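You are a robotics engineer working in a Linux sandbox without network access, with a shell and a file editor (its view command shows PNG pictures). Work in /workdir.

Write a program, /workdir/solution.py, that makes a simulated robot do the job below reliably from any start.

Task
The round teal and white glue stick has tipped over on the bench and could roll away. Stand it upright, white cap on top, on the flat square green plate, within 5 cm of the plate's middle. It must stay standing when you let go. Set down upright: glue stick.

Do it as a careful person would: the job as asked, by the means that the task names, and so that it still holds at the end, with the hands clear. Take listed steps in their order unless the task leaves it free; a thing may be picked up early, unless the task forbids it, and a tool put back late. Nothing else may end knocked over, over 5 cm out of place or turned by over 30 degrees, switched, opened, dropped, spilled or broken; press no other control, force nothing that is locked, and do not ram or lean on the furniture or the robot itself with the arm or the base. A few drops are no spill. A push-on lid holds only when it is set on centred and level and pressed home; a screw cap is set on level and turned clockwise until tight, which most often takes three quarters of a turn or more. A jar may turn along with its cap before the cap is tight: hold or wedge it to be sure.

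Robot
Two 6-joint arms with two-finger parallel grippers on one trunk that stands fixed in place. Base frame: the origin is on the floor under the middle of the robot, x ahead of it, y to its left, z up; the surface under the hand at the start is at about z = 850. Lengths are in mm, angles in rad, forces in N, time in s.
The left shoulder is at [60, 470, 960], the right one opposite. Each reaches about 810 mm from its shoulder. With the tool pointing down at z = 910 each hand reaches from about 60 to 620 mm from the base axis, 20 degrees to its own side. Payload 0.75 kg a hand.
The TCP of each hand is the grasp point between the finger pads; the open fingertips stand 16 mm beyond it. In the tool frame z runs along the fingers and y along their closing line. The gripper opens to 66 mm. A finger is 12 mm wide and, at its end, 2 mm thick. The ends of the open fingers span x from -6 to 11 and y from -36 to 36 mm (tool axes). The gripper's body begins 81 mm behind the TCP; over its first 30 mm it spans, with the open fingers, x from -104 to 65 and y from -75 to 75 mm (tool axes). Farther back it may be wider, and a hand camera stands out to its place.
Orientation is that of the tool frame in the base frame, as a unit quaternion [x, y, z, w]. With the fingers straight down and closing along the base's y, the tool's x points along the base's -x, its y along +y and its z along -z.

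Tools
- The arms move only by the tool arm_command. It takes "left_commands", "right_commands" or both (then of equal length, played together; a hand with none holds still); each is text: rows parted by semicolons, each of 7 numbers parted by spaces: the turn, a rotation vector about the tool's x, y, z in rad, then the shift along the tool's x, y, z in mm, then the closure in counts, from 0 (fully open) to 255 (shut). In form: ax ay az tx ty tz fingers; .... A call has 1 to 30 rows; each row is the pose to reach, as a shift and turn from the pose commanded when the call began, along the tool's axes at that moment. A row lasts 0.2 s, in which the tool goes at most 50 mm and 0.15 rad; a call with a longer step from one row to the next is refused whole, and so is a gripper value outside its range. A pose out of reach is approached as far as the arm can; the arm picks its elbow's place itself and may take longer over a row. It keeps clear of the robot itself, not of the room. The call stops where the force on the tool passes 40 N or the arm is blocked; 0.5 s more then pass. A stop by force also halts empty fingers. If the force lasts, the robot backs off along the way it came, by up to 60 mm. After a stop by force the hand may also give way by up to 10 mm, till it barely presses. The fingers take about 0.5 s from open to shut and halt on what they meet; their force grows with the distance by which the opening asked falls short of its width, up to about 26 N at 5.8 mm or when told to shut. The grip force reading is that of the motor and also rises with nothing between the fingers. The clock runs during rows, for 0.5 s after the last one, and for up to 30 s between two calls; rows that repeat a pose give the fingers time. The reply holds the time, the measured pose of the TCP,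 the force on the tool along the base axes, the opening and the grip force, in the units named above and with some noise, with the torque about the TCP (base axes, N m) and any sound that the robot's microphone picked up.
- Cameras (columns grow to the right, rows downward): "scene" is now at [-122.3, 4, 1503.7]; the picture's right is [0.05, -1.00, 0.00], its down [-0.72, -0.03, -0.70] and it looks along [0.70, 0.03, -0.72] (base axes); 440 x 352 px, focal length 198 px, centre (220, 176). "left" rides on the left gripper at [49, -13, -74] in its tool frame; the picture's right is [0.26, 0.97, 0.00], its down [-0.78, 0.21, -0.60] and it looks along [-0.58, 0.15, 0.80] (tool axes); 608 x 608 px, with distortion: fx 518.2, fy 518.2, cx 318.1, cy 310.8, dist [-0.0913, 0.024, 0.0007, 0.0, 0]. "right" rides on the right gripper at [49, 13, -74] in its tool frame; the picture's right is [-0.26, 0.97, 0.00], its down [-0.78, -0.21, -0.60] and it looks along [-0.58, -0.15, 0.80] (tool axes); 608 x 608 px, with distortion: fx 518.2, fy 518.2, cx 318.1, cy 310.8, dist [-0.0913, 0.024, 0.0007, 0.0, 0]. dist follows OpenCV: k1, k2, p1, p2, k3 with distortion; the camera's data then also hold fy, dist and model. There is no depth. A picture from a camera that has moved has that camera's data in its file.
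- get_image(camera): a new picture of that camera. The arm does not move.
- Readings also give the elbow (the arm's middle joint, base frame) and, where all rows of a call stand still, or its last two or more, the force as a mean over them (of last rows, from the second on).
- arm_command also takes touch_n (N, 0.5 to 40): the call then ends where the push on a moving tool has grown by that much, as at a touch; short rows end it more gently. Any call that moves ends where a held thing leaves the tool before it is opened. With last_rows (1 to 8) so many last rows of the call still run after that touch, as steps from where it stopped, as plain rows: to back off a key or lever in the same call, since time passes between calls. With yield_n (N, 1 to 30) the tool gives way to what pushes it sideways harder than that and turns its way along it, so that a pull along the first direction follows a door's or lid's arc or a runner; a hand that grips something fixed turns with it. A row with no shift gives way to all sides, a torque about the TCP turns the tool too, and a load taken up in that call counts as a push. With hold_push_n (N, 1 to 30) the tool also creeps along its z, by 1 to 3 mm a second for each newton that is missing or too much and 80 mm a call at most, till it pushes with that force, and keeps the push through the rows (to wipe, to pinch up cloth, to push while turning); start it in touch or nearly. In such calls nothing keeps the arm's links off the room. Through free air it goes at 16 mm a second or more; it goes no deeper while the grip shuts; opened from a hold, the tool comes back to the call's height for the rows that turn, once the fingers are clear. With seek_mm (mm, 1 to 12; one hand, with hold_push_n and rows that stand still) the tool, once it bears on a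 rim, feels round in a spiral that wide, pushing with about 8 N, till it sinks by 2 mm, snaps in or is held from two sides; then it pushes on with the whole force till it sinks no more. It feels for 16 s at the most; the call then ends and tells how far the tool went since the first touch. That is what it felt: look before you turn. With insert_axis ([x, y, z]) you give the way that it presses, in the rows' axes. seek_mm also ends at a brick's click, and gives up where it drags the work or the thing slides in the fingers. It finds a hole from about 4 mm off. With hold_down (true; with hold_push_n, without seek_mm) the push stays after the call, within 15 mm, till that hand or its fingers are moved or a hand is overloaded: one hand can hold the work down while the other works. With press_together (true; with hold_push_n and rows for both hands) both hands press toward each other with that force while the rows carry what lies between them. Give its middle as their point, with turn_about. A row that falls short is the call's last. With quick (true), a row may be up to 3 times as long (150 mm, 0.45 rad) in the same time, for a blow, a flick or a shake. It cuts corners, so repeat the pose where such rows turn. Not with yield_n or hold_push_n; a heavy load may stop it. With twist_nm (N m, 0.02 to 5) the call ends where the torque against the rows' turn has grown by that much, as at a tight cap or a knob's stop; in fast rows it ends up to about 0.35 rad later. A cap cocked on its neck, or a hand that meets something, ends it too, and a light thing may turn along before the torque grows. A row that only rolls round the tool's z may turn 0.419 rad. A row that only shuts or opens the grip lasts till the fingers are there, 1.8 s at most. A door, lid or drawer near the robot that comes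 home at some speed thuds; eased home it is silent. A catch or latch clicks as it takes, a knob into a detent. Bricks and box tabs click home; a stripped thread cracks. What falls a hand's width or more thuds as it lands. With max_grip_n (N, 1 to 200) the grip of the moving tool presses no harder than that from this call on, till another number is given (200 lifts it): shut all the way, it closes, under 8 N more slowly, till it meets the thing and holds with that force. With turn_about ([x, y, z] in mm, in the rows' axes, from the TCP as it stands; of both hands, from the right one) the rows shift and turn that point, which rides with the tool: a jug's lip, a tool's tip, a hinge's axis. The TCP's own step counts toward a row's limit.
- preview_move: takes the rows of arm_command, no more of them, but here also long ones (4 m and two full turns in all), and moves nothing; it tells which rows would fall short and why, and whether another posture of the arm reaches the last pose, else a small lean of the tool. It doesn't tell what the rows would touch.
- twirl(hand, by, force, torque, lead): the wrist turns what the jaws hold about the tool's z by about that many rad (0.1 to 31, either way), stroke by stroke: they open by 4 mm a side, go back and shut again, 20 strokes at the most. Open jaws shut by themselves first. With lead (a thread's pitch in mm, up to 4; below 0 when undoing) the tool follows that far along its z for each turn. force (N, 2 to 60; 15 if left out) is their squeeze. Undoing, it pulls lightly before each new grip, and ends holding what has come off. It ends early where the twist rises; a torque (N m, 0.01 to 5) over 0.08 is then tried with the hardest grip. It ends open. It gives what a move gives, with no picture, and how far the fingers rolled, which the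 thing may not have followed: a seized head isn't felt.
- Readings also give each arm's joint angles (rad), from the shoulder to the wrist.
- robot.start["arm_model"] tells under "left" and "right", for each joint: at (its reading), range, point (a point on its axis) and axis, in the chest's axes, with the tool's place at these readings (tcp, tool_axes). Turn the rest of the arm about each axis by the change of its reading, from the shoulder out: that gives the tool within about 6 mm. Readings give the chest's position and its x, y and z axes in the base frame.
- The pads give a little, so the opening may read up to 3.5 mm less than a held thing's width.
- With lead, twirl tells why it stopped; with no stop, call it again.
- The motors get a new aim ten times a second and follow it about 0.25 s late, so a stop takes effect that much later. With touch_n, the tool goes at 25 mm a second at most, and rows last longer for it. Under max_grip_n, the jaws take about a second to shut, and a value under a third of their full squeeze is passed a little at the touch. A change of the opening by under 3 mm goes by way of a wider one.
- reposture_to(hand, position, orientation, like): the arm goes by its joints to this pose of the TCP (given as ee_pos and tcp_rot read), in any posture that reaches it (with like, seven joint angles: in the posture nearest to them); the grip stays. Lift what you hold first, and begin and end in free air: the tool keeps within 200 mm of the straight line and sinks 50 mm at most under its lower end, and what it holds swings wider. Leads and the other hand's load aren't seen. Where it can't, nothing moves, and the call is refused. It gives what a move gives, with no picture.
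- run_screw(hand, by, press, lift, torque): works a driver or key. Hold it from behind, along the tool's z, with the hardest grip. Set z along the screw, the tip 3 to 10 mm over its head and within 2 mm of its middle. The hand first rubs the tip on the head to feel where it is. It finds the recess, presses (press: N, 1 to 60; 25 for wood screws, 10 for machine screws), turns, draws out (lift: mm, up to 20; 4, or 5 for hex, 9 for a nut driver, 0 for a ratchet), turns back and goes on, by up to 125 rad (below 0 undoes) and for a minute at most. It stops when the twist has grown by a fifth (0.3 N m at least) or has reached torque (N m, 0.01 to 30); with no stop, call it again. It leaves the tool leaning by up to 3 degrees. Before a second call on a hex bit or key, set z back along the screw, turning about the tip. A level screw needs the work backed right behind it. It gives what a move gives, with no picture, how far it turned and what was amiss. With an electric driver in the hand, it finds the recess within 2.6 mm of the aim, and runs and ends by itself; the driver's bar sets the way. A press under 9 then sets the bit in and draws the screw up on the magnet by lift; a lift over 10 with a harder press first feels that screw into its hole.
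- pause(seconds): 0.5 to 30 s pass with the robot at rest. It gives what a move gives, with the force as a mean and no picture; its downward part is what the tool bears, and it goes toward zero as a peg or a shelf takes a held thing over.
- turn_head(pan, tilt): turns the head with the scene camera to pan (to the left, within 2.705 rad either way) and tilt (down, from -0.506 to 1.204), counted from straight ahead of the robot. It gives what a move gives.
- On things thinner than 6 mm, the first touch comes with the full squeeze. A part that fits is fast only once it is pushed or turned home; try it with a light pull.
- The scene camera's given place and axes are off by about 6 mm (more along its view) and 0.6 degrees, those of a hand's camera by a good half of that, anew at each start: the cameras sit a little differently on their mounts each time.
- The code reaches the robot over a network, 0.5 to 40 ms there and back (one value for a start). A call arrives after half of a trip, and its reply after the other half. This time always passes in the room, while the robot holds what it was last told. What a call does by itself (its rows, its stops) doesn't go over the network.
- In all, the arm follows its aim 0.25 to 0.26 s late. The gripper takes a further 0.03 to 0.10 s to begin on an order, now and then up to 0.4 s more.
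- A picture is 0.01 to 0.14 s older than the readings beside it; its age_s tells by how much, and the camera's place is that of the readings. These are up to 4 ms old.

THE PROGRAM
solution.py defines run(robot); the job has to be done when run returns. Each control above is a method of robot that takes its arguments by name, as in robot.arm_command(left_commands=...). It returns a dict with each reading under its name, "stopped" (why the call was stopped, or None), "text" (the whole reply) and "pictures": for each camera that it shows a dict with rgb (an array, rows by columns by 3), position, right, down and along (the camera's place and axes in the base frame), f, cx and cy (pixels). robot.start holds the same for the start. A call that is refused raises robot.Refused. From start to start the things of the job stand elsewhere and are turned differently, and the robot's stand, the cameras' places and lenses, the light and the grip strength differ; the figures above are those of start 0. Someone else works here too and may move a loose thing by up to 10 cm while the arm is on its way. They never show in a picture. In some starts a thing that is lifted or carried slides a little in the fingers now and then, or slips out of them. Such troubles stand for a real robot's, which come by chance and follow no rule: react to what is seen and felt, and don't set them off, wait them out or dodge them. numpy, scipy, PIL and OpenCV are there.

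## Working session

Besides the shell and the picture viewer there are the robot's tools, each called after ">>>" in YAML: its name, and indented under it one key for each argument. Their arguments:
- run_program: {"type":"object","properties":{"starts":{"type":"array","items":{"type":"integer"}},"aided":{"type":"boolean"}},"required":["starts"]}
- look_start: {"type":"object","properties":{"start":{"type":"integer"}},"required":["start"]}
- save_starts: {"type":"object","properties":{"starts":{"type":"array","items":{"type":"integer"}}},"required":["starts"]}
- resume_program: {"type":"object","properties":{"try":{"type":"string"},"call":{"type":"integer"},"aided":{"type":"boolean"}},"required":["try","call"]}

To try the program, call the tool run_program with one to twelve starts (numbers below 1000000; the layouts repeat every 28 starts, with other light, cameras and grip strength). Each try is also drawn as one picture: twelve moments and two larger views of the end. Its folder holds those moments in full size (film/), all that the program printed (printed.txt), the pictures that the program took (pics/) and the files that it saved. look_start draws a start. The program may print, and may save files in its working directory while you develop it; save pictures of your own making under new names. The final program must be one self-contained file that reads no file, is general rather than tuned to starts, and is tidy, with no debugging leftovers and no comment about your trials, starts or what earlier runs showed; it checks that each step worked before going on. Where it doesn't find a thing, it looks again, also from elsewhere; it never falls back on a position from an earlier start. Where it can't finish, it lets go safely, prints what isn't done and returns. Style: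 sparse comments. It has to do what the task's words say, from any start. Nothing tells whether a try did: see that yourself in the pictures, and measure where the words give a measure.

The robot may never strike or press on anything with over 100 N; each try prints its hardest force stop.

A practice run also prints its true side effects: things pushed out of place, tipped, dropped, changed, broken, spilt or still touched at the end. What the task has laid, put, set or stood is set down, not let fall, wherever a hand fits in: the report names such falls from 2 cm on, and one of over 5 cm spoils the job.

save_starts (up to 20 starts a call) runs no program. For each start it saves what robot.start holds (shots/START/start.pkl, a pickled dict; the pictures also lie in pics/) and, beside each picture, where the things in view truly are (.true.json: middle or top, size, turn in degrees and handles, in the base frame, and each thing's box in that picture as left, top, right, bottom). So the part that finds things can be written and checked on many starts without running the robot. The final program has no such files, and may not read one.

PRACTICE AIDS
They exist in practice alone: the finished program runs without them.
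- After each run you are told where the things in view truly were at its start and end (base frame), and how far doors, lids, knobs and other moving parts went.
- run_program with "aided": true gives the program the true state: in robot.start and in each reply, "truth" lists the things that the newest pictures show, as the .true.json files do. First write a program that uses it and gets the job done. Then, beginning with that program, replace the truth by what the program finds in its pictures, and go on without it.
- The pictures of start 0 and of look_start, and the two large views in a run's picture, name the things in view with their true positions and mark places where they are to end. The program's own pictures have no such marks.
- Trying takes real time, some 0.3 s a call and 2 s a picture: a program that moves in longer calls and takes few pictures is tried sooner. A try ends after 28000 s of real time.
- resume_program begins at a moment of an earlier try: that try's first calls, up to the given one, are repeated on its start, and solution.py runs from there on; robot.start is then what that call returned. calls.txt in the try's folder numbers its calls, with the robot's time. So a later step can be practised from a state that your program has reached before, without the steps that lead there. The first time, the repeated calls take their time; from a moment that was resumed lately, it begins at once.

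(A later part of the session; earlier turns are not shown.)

>>> run_program:
  starts: [178,179,180,181,182,183,184,185,186,187,188,189]

```text
start 178: the program ran to its end; ended at 76 s after 77 calls; force stops 0; side effects: none; picture: runs/049_start178/film.png
truly, at the start (base frame, mm): glue stick middle [474.0, 220.0, 863.0], turned 33.0 degrees; smooth build plate middle [448.0, -139.0, 851.0], turned 2.0 degrees; funnel middle [327.0, 138.0, 912.0], turned -89.0 degrees; resin gear middle [595.0, 470.0, 867.0], turned -90.0 degrees; blow gun trigger middle [701.0, 634.0, 862.0], turned to -0.0 degrees (shut 0.0, open 12.0)
truly, at the end (base frame, mm): glue stick middle [443.0, -156.0, 898.0], turned -51.0 degrees; smooth build plate middle [448.0, -139.0, 851.0], turned 2.0 degrees; resin gear middle [595.0, 470.0, 867.0], turned -90.0 degrees; glue stick cap middle [443.0, -156.0, 935.0], turned -51.0 degrees; funnel middle [327.0, 138.0, 912.0], turned -89.0 degrees; steel drip tray middle [635.0, 380.0, 860.0], turned -90.0 degrees; resin bracket middle [595.0, 290.0, 870.0], turned -114.0 degrees; microfibre cloth middle [652.0, -532.0, 853.0], its own corners [[532.0, -409.0, 853.0], [527.0, -643.0, 854.0], [764.0, -650.0, 853.0], [769.0, -416.0, 853.0]], 100% lying open; resin knob middle [675.0, 380.0, 871.0], turned -78.0 degrees
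truly, parts that move: blow gun trigger turns from 0 (shut) to 12 (open) degrees: -0 at the start, -0 to -0 on the way, -0 at the end; top drawer unit drawer slides from 0 (shut) to 375 (open) mm: 0 at the start, 0 to 0 on the way, 0 at the end; second drawer unit drawer slides from 0 (shut) to 375 (open) mm: 0 at the start, 0 to 0 on the way, 0 at the end
Done: the glue stick stands in the middle of the green plate.

start 179: the program ran to its end; ended at 69 s after 63 calls; force stops 0; side effects: none; picture: runs/049_start179/film.png
truly, at the start (base frame, mm): glue stick middle [424.0, 320.0, 863.0], turned 33.0 degrees; smooth build plate middle [374.0, -133.0, 851.0], turned -178.0 degrees; funnel middle [277.0, 238.0, 912.0], turned -89.0 degrees; glue stick cap middle [404.0, 351.0, 863.0], turned 33.0 degrees; cured resin cover middle [530.0, 220.0, 858.0], turned -101.0 degrees; resin bracket middle [545.0, 390.0, 870.0], turned -114.0 degrees; sanding block middle [670.0, 200.0, 865.0], turned -90.0 degrees; scrap tub middle [650.0, -180.0, 880.0], turned -90.0 degrees
truly, at the end (base frame, mm): glue stick middle [377.0, -132.0, 898.0], turned -55.0 degrees; smooth build plate middle [374.0, -133.0, 851.0], turned -178.0 degrees; funnel middle [277.0, 238.0, 912.0], turned -89.0 degrees; resin bracket middle [545.0, 390.0, 870.0], turned -114.0 degrees; resin gear middle [545.0, 570.0, 867.0], turned -90.0 degrees; steel drip tray middle [585.0, 480.0, 860.0], turned -90.0 degrees; microfibre cloth middle [602.0, -432.0, 853.0], its own corners [[482.0, -309.0, 853.0], [477.0, -543.0, 854.0], [714.0, -550.0, 853.0], [719.0, -316.0, 853.0]], 100% lying open; resin knob middle [625.0, 480.0, 871.0], turned -78.0 degrees; glue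 stick cap middle [377.0, -132.0, 935.0], turned -55.0 degrees; worn build platform middle [570.0, -680.0, 895.0], turned -90.0 degrees; cured resin cover middle [530.0, 220.0, 858.0], turned -101.0 degrees
truly, parts that move: top drawer unit drawer slides from 0 (shut) to 375 (open) mm: 0 at the start, 0 to 0 on the way, 0 at the end
Done: the glue stick stands in the middle of the green plate.

start 180: the program ran to its end; ended at 79 s after 75 calls; force stops 0; side effects: none; picture: runs/049_start180/film.png
truly, at the start (base frame, mm): glue stick middle [424.0, 270.0, 863.0], turned 33.0 degrees; smooth build plate middle [350.0, -153.0, 851.0], turned -1.0 degrees; funnel middle [277.0, 188.0, 912.0], turned -89.0 degrees; glue stick cap middle [404.0, 301.0, 863.0], turned 33.0 degrees; cured resin cover middle [530.0, 170.0, 858.0], turned -101.0 degrees; resin bracket middle [545.0, 340.0, 870.0], turned -114.0 degrees; sanding block middle [670.0, 150.0, 865.0], turned -90.0 degrees; steel drip tray middle [585.0, 430.0, 860.0], turned -90.0 degrees; sponge middle [670.0, -70.0, 866.0]
truly, at the end (base frame, mm): glue stick middle [343.0, -172.0, 898.0], turned -59.0 degrees; smooth build plate middle [350.0, -153.0, 851.0], turned -1.0 degrees; resin gear middle [545.0, 520.0, 867.0], turned -90.0 degrees; glue stick cap middle [343.0, -172.0, 935.0], turned -59.0 degrees; resin bracket middle [545.0, 340.0, 870.0], turned -114.0 degrees; funnel middle [277.0, 188.0, 912.0], turned -89.0 degrees; steel drip tray middle [585.0, 430.0, 860.0], turned -90.0 degrees; microfibre cloth middle [602.0, -482.0, 853.0], its own corners [[482.0, -359.0, 853.0], [477.0, -593.0, 854.0], [714.0, -600.0, 853.0], [719.0, -366.0, 853.0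]], 100% lying open; resin knob middle [625.0, 430.0, 871.0], turned -78.0 degrees; worn build platform middle [570.0, -730.0, 895.0], turned -90.0 degrees; cured resin cover middle [530.0, 170.0, 858.0], turned -101.0 degrees; blow gun middle [670.0, 705.0, 863.0], turned -90.0 degrees
truly, parts that move: blow gun trigger turns from 0 (shut) to 12 (open) degrees: -0 at the start, -0 to -0 on the way, -0 at the end; top drawer unit drawer slides from 0 (shut) to 375 (open) mm: 0 at the start, 0 to 0 on the way, 0 at the end
Done: the glue stick stands in the middle of the green plate.

start 181: the program ran to its end; ended at 126 s after 118 calls; force stops 0; side effects: none; picture: runs/049_start181/film.png
truly, at the start (base frame, mm): glue stick middle [474.0, 270.0, 863.0], turned 33.0 degrees; smooth build plate middle [419.0, -99.0, 851.0], turned -96.0 degrees; funnel middle [327.0, 188.0, 912.0], turned -89.0 degrees; glue stick cap middle [454.0, 301.0, 863.0], turned 33.0 degrees; cured resin cover middle [580.0, 170.0, 858.0], turned -101.0 degrees; resin bracket middle [595.0, 340.0, 870.0], turned -114.0 degrees
truly, at the end (base frame, mm): glue stick middle [429.0, -109.0, 898.0], turned -50.0 degrees; smooth build plate middle [419.0, -99.0, 851.0], turned -96.0 degrees; funnel middle [327.0, 188.0, 912.0], turned -89.0 degrees; resin gear middle [595.0, 520.0, 867.0], turned -90.0 degrees; resin bracket middle [595.0, 340.0, 870.0], turned -114.0 degrees; steel drip tray middle [635.0, 430.0, 860.0], turned -90.0 degrees; microfibre cloth middle [652.0, -482.0, 853.0], its own corners [[532.0, -359.0, 853.0], [527.0, -593.0, 854.0], [764.0, -600.0, 853.0], [769.0, -366.0, 853.0]], 100% lying open; glue stick cap middle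 [429.0, -109.0, 935.0], turned -50.0 degrees; resin knob middle [675.0, 430.0, 871.0], turned -78.0 degrees; worn build platform middle [620.0, -730.0, 895.0], turned -90.0 degrees
truly, parts that move: top drawer unit drawer slides from 0 (shut) to 375 (open) mm: 0 at the start, 0 to 0 on the way, 0 at the end; second drawer unit drawer slides from 0 (shut) to 375 (open) mm: 0 at the start, 0 to 0 on the way, 0 at the end
Setback: the glue stick slid toward the fingertips
Done: the glue stick stands in the middle of the green plate.

start 182: the program ran to its end; ended at 72 s after 68 calls; force stops 0; side effects: none; picture: runs/049_start182/film.png
truly, at the start (base frame, mm): glue stick middle [424.0, 270.0, 863.0], turned 33.0 degrees; smooth build plate middle [388.0, -151.0, 851.0], turned -98.0 degrees; funnel middle [277.0, 188.0, 912.0], turned -89.0 degrees; glue stick cap middle [404.0, 301.0, 863.0], turned 33.0 degrees; cured resin cover middle [530.0, 170.0, 858.0], turned -101.0 degrees; resin bracket middle [545.0, 340.0, 870.0], turned -114.0 degrees; sanding block middle [670.0, 150.0, 865.0], turned -90.0 degrees
truly, at the end (base frame, mm): glue stick middle [372.0, -155.0, 898.0], turned -53.0 degrees; smooth build plate middle [388.0, -151.0, 851.0], turned -98.0 degrees; resin gear middle [545.0, 520.0, 867.0], turned -90.0 degrees; resin bracket middle [545.0, 340.0, 870.0], turned -114.0 degrees; funnel middle [277.0, 188.0, 912.0], turned -89.0 degrees; steel drip tray middle [585.0, 430.0, 860.0], turned -90.0 degrees; glue stick cap middle [372.0, -155.0, 935.0], turned -53.0 degrees; microfibre cloth middle [602.0, -482.0, 853.0], its own corners [[482.0, -359.0, 853.0], [477.0, -593.0, 854.0], [714.0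, -600.0, 853.0], [719.0, -366.0, 853.0]], 100% lying open; resin knob middle [625.0, 430.0, 871.0], turned -78.0 degrees; worn build platform middle [570.0, -730.0, 895.0], turned -90.0 degrees; cured resin cover middle [530.0, 170.0, 858.0], turned -101.0 degrees; blow gun middle [670.0, 705.0, 863.0], turned -90.0 degrees
truly, parts that move: top drawer unit drawer slides from 0 (shut) to 375 (open) mm: 0 at the start, 0 to 0 on the way, 0 at the end
Done: the glue stick stands in the middle of the green plate.

start 183: the program ran to its end; ended at 70 s after 65 calls; force stops 0; side effects: none; picture: runs/049_start183/film.png
truly, at the start (base frame, mm): glue stick middle [424.0, 270.0, 863.0], turned 33.0 degrees; smooth build plate middle [332.0, -128.0, 851.0], turned 95.0 degrees; funnel middle [277.0, 188.0, 912.0], turned -89.0 degrees; glue stick cap middle [404.0, 301.0, 863.0], turned 33.0 degrees; cured resin cover middle [530.0, 170.0, 858.0], turned -101.0 degrees; resin bracket middle [545.0, 340.0, 870.0], turned -114.0 degrees; sanding block middle [670.0, 150.0, 865.0], turned -90.0 degrees; steel drip tray middle [585.0, 430.0, 860.0], turned -90.0 degrees; sponge middle [670.0, -70.0, 866.0]
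truly, at the end (base frame, mm): glue stick middle [352.0, -113.0, 898.0], turned -56.0 degrees; smooth build plate middle [332.0, -128.0, 851.0], turned 95.0 degrees; resin gear middle [545.0, 520.0, 867.0], turned -90.0 degrees; resin bracket middle [545.0, 340.0, 870.0], turned -114.0 degrees; funnel middle [277.0, 188.0, 912.0], turned -89.0 degrees; steel drip tray middle [585.0, 430.0, 860.0], turned -90.0 degrees; microfibre cloth middle [602.0, -482.0, 853.0], its own corners [[482.0, -359.0, 853.0], [477.0, -593.0, 854.0], [714.0, -600.0, 853.0], [719.0, -366.0, 853.0]], 100% lying open; resin knob middle [625.0, 430.0, 871.0], turned -78.0 degrees; glue stick cap middle [352.0, -113.0, 935.0], turned -56.0 degrees; worn build platform middle [570.0, -730.0, 895.0], turned -90.0 degrees; cured resin cover middle [530.0, 170.0, 858.0], turned -101.0 degrees; blow gun middle [670.0, 705.0, 863.0], turned -90.0 degrees
truly, parts that move: top drawer unit drawer slides from 0 (shut) to 375 (open) mm: 0 at the start, 0 to 0 on the way, 0 at the end
Done: the glue stick stands in the middle of the green plate.

start 184: the program ran to its end; ended at 76 s after 72 calls; force stops 0; side effects: none; picture: runs/049_start184/film.png
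truly, at the start (base frame, mm): glue stick middle [424.0, 220.0, 863.0], turned 33.0 degrees; smooth build plate middle [342.0, -169.0, 851.0], turned -102.0 degrees; funnel middle [277.0, 138.0, 912.0], turned -89.0 degrees; glue stick cap middle [404.0, 251.0, 863.0], turned 33.0 degrees; cured resin cover middle [530.0, 120.0, 858.0], turned -101.0 degrees; resin bracket middle [545.0, 290.0, 870.0], turned -114.0 degrees; scrap tub middle [650.0, -280.0, 880.0], turned -90.0 degrees; sponge middle [670.0, -120.0, 866.0]; support scrap middle [675.0, -253.0, 865.0], turned -60.0 degrees; support scrap middle [675.0, -307.0, 865.0], turned -45.0 degrees
truly, at the end (base frame, mm): glue stick middle [331.0, -168.0, 898.0], turned -59.0 degrees; smooth build plate middle [342.0, -169.0, 851.0], turned -102.0 degrees; resin gear middle [545.0, 470.0, 867.0], turned -90.0 degrees; glue stick cap middle [331.0, -168.0, 935.0], turned -59.0 degrees; steel drip tray middle [585.0, 380.0, 860.0], turned -90.0 degrees; microfibre cloth middle [602.0, -532.0, 853.0], its own corners [[482.0, -409.0, 853.0], [477.0, -643.0, 854.0], [714.0, -650.0, 853.0], [719.0, -416.0, 853.0]], 100% lying open; resin bracket middle [545.0, 290.0, 870.0], turned -114.0 degrees; resin knob middle [625.0, 380.0, 871.0], turned -78.0 degrees; funnel middle [277.0, 138.0, 912.0], turned -89.0 degrees; blow gun middle [670.0, 655.0, 863.0], turned -90.0 degrees; scrap tub middle [650.0, -280.0, 880.0], turned -90.0 degrees; worn build platform middle [570.0, -780.0, 895.0], turned -90.0 degrees
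truly, parts that move: blow gun trigger turns from 0 (shut) to 12 (open) degrees: -0 at the start, -0 to -0 on the way, -0 at the end; top drawer unit drawer slides from 0 (shut) to 375 (open) mm: 0 at the start, 0 to 0 on the way, 0 at the end
Done: the glue stick stands in the middle of the green plate.

start 185: the program ran to its end; ended at 67 s after 61 calls; force stops 0; side effects: none; picture: runs/049_start185/film.png
truly, at the start (base frame, mm): glue stick middle [524.0, 220.0, 863.0], turned 33.0 degrees; smooth build plate middle [470.0, -126.0, 851.0], turned -88.0 degrees; funnel middle [377.0, 138.0, 912.0], turned -89.0 degrees; glue stick cap middle [504.0, 251.0, 863.0], turned 33.0 degrees; cured resin cover middle [630.0, 120.0, 858.0], turned -101.0 degrees; resin bracket middle [645.0, 290.0, 870.0], turned -114.0 degrees
truly, at the end (base frame, mm): glue stick middle [481.0, -122.0, 898.0], turned -45.0 degrees; smooth build plate middle [470.0, -126.0, 851.0], turned -88.0 degrees; funnel middle [377.0, 138.0, 912.0], turned -89.0 degrees; resin gear middle [645.0, 470.0, 867.0], turned -90.0 degrees; glue stick cap middle [481.0, -122.0, 935.0], turned -45.0 degrees; resin bracket middle [645.0, 290.0, 870.0], turned -114.0 degrees; steel drip tray middle [685.0, 380.0, 860.0], turned -90.0 degrees; microfibre cloth middle [702.0, -532.0, 853.0], its own corners [[582.0, -409.0, 853.0], [577.0, -643.0, 854.0], [814.0, -650.0, 853.0], [819.0, -416.0, 853.0]], 100% lying open
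truly, parts that move: top drawer unit drawer slides from 0 (shut) to 375 (open) mm: 0 at the start, 0 to 0 on the way, 0 at the end; second drawer unit drawer slides from 0 (shut) to 375 (open) mm: 0 at the start, 0 to 0 on the way, 0 at the end
Done: the glue stick stands in the middle of the green plate.

start 186: the program ran to its end; ended at 76 s after 74 calls; force stops 0; side effects: none; picture: runs/049_start186/film.png
truly, at the start (base frame, mm): glue stick middle [474.0, 220.0, 863.0], turned 33.0 degrees; smooth build plate middle [434.0, -168.0, 851.0], turned -71.0 degrees; funnel middle [327.0, 138.0, 912.0], turned -89.0 degrees; resin gear middle [595.0, 470.0, 867.0], turned -90.0 degrees; blow gun trigger middle [702.0, 633.0, 862.0], turned to -0.0 degrees (shut 0.0, open 12.0); blow gun middle [720.0, 655.0, 863.0], turned -90.0 degrees; cured resin cover middle [580.0, 120.0, 858.0], turned -101.0 degrees
truly, at the end (base frame, mm): glue stick middle [435.0, -181.0, 898.0], turned -53.0 degrees; smooth build plate middle [434.0, -168.0, 851.0], turned -71.0 degrees; glue stick cap middle [435.0, -181.0, 935.0], turned -53.0 degrees; resin gear middle [595.0, 470.0, 867.0], turned -90.0 degrees; funnel middle [327.0, 138.0, 912.0], turned -89.0 degrees; steel drip tray middle [635.0, 380.0, 860.0], turned -90.0 degrees; resin bracket middle [595.0, 290.0, 870.0], turned -114.0 degrees; microfibre cloth middle [652.0, -532.0, 853.0], its own corners [[532.0, -409.0, 853.0], [527.0, -643.0, 854.0], [764.0, -650.0, 853.0], [769.0, -416.0, 853.0]], 100% lying open; resin knob middle [675.0, 380.0, 871.0], turned -78.0 degrees
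truly, parts that move: blow gun trigger turns from 0 (shut) to 12 (open) degrees: -0 at the start, -0 to -0 on the way, -0 at the end; top drawer unit drawer slides from 0 (shut) to 375 (open) mm: 0 at the start, 0 to 0 on the way, 0 at the end; second drawer unit drawer slides from 0 (shut) to 375 (open) mm: 0 at the start, 0 to 0 on the way, 0 at the end
Done: the glue stick stands in the middle of the green plate.

start 187: the program ran to its end; ended at 70 s after 67 calls; force stops 0; side effects: none; picture: runs/049_start187/film.png
truly, at the start (base frame, mm): glue stick middle [524.0, 220.0, 863.0], turned 33.0 degrees; smooth build plate middle [459.0, -193.0, 851.0], turned 160.0 degrees; funnel middle [377.0, 138.0, 912.0], turned -89.0 degrees; resin gear middle [645.0, 470.0, 867.0], turned -90.0 degrees
truly, at the end (base frame, mm): glue stick middle [459.0, -192.0, 898.0], turned -61.0 degrees; smooth build plate middle [459.0, -193.0, 851.0], turned 160.0 degrees; glue stick cap middle [459.0, -192.0, 935.0], turned -61.0 degrees; funnel middle [377.0, 138.0, 912.0], turned -89.0 degrees; resin gear middle [645.0, 470.0, 867.0], turned -90.0 degrees; resin bracket middle [645.0, 290.0, 870.0], turned -114.0 degrees; steel drip tray middle [685.0, 380.0, 860.0], turned -90.0 degrees
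truly, parts that move: top drawer unit drawer slides from 0 (shut) to 375 (open) mm: 0 at the start, 0 to 0 on the way, 0 at the end; second drawer unit drawer slides from 0 (shut) to 375 (open) mm: 0 at the start, 0 to 0 on the way, 0 at the end
Done: the glue stick stands in the middle of the green plate.

start 188: the program ran to its end; ended at 75 s after 70 calls; force stops 0; side effects: none; picture: runs/049_start188/film.png
truly, at the start (base frame, mm): glue stick middle [524.0, 270.0, 863.0], turned 33.0 degrees; smooth build plate middle [432.0, -151.0, 851.0], turned 168.0 degrees; funnel middle [377.0, 188.0, 912.0], turned -89.0 degrees
truly, at the end (base frame, mm): glue stick middle [441.0, -154.0, 898.0], turned -52.0 degrees; smooth build plate middle [431.0, -150.0, 851.0], turned 168.0 degrees; funnel middle [377.0, 188.0, 912.0], turned -89.0 degrees; glue stick cap middle [441.0, -154.0, 935.0], turned -52.0 degrees; resin gear middle [645.0, 520.0, 867.0], turned -90.0 degrees; resin bracket middle [645.0, 340.0, 870.0], turned -114.0 degrees; steel drip tray middle [685.0, 430.0, 860.0], turned -90.0 degrees; microfibre cloth middle [702.0, -482.0, 853.0], its own corners [[582.0, -359.0, 853.0], [577.0, -593.0, 854.0], [814.0, -600.0, 853.0], [819.0, -366.0, 853.0]], 100% lying open
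truly, parts that move: top drawer unit drawer slides from 0 (shut) to 375 (open) mm: 0 at the start, 0 to 0 on the way, 0 at the end; second drawer unit drawer slides from 0 (shut) to 375 (open) mm: 0 at the start, 0 to 0 on the way, 0 at the end
Done: the glue stick stands in the middle of the green plate.

start 189: the program ran to its end; ended at 76 s after 70 calls; force stops 0; side effects: none; picture: runs/049_start189/film.png
truly, at the start (base frame, mm): glue stick middle [424.0, 270.0, 863.0], turned 33.0 degrees; smooth build plate middle [336.0, -146.0, 851.0], turned -177.0 degrees; funnel middle [277.0, 188.0, 912.0], turned -89.0 degrees; glue stick cap middle [404.0, 301.0, 863.0], turned 33.0 degrees; cured resin cover middle [530.0, 170.0, 858.0], turned -101.0 degrees; resin bracket middle [545.0, 340.0, 870.0], turned -114.0 degrees
truly, at the end (base frame, mm): glue stick middle [337.0, -158.0, 898.0], turned -59.0 degrees; smooth build plate middle [336.0, -146.0, 851.0], turned -177.0 degrees; resin gear middle [545.0, 520.0, 867.0], turned -90.0 degrees; resin bracket middle [545.0, 340.0, 870.0], turned -114.0 degrees; glue stick cap middle [337.0, -158.0, 935.0], turned -59.0 degrees; funnel middle [277.0, 188.0, 912.0], turned -89.0 degrees; steel drip tray middle [585.0, 430.0, 860.0], turned -90.0 degrees; microfibre cloth middle [602.0, -482.0, 853.0], its own corners [[482.0, -359.0, 853.0], [477.0, -593.0, 854.0], [714.0, -600.0, 853.0], [719.0, -366.0, 853.0]], 100% lying open; resin knob middle [625.0, 430.0, 871.0], turned -78.0 degrees; worn build platform middle [570.0, -730.0, 895.0], turned -90.0 degrees; blow gun middle [670.0, 705.0, 863.0], turned -90.0 degrees; cured resin cover middle [530.0, 170.0, 858.0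], turned -101.0 degrees
truly, parts that move: blow gun trigger turns from 0 (shut) to 12 (open) degrees: -0 at the start, -0 to -0 on the way, -0 at the end; top drawer unit drawer slides from 0 (shut) to 375 (open) mm: 0 at the start, 0 to 0 on the way, 0 at the end
Done: the glue stick stands in the middle of the green plate.
```

View /workdir/runs/049_start189/film.png

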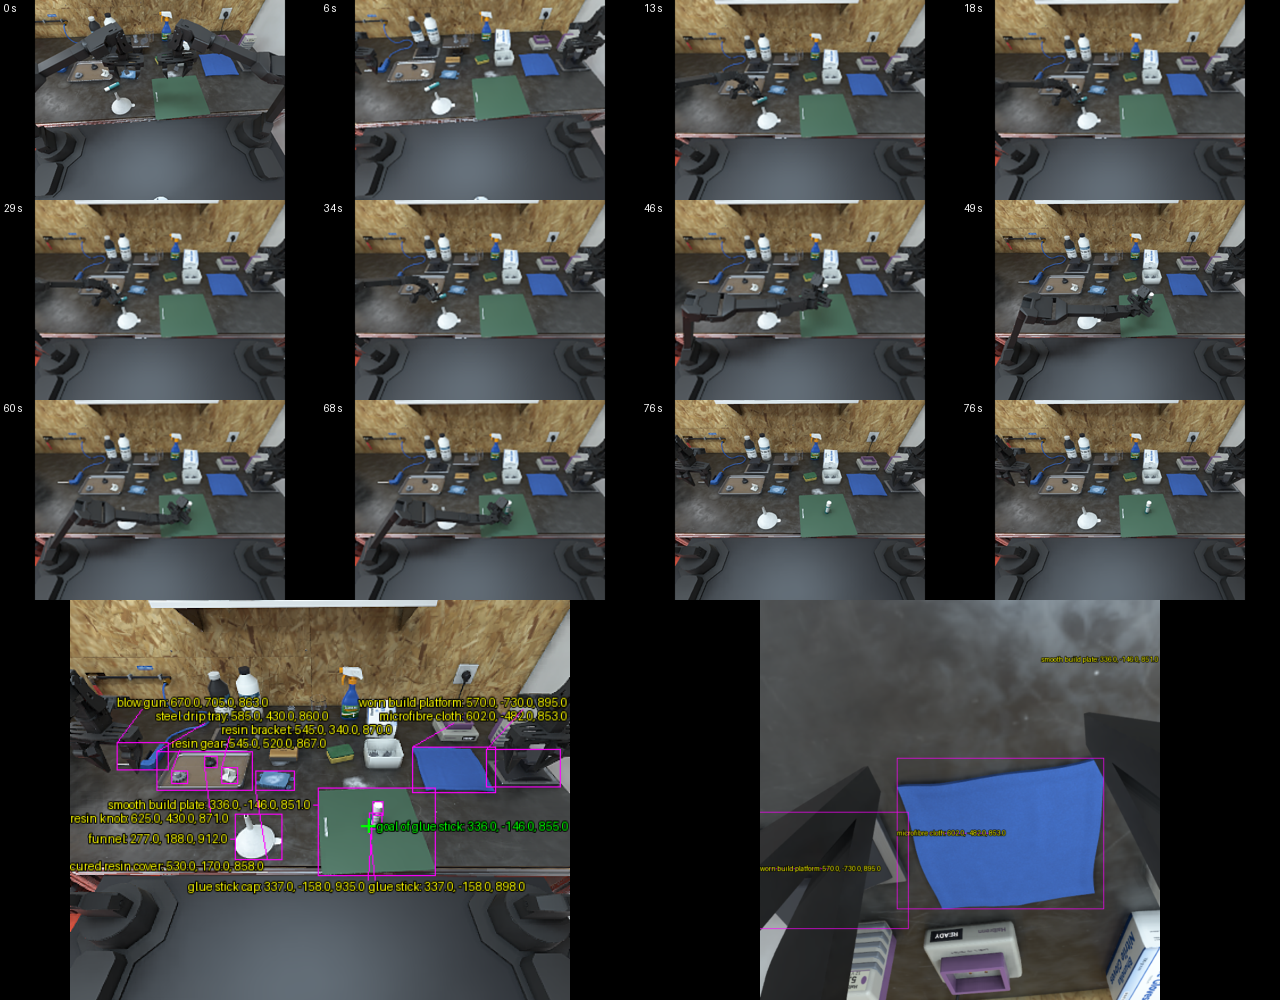

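```bash
cd /workdir; md5sum solution.py runs/049_start189/solution.py runs/048_start166/solution.py; grep -nE 'dbg|open\(|truth|pickle|imwrite' solution.py; grep -H Setback runs/04[89]_*/printed.txt; python3 - <<'P'
import math
E={166:(360,-185,375,-182),167:(447,-107,435,-101),168:(416,-113,435,-125),169:(376,-87,371,-92),170:(403,-223,411,-223),171:(476,-103,486,-91),172:(435,-96,442,-91),173:(402,-217,390,-238),174:(364,-169,363,-157),175:(371,-127,391,-130),176:(434,-183,439,-184),177:(459,-113,462,-92),178:(443,-156,448,-139),179:(377,-132,374,-133),180:(343,-172,350,-153),181:(429,-109,419,-99),182:(372,-155,388,-151),183:(352,-113,332,-128),184:(331,-168,342,-169),185:(481,-122,470,-126),186:(435,-181,434,-168),187:(459,-192,459,-193),188:(441,-154,431,-150),189:(337,-158,336,-146)}
d={k:round(math.hypot(a-c,b-e),1) for k,(a,b,c,e) in E.items()};print(d,len(d),max(d.values()))
P
```

```text
d530f937983be6025e574893ba84de7e  solution.py
d530f937983be6025e574893ba84de7e  runs/049_start189/solution.py
d530f937983be6025e574893ba84de7e  runs/048_start166/solution.py
runs/048_start167/printed.txt:Setback: the left arm's move ended early (stopped in row 11 (left hand): the held thing left the tool; the commanded pose is now the measured one)
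runs/048_start167/printed.txt:Setback: the left arm's move ended early (stopped in row 4 (left hand): the held thing left the tool; the commanded pose is now the measured one)
runs/048_start167/printed.txt:Setback: the glue stick slid toward the fingertips
runs/049_start181/printed.txt:Setback: the glue stick slid toward the fingertips
{166: 15.3, 167: 13.4, 168: 22.5, 169: 7.1, 170: 8.0, 171: 15.6, 172: 8.6, 173: 24.2, 174: 12.0, 175: 20.2, 176: 5.1, 177: 21.2, 178: 17.7, 179: 3.2, 180: 20.2, 181: 14.1, 182: 16.5, 183: 25.0, 184: 11.0, 185: 11.7, 186: 13.0, 187: 1.0, 188: 10.8, 189: 12.0} 24 25.0
```

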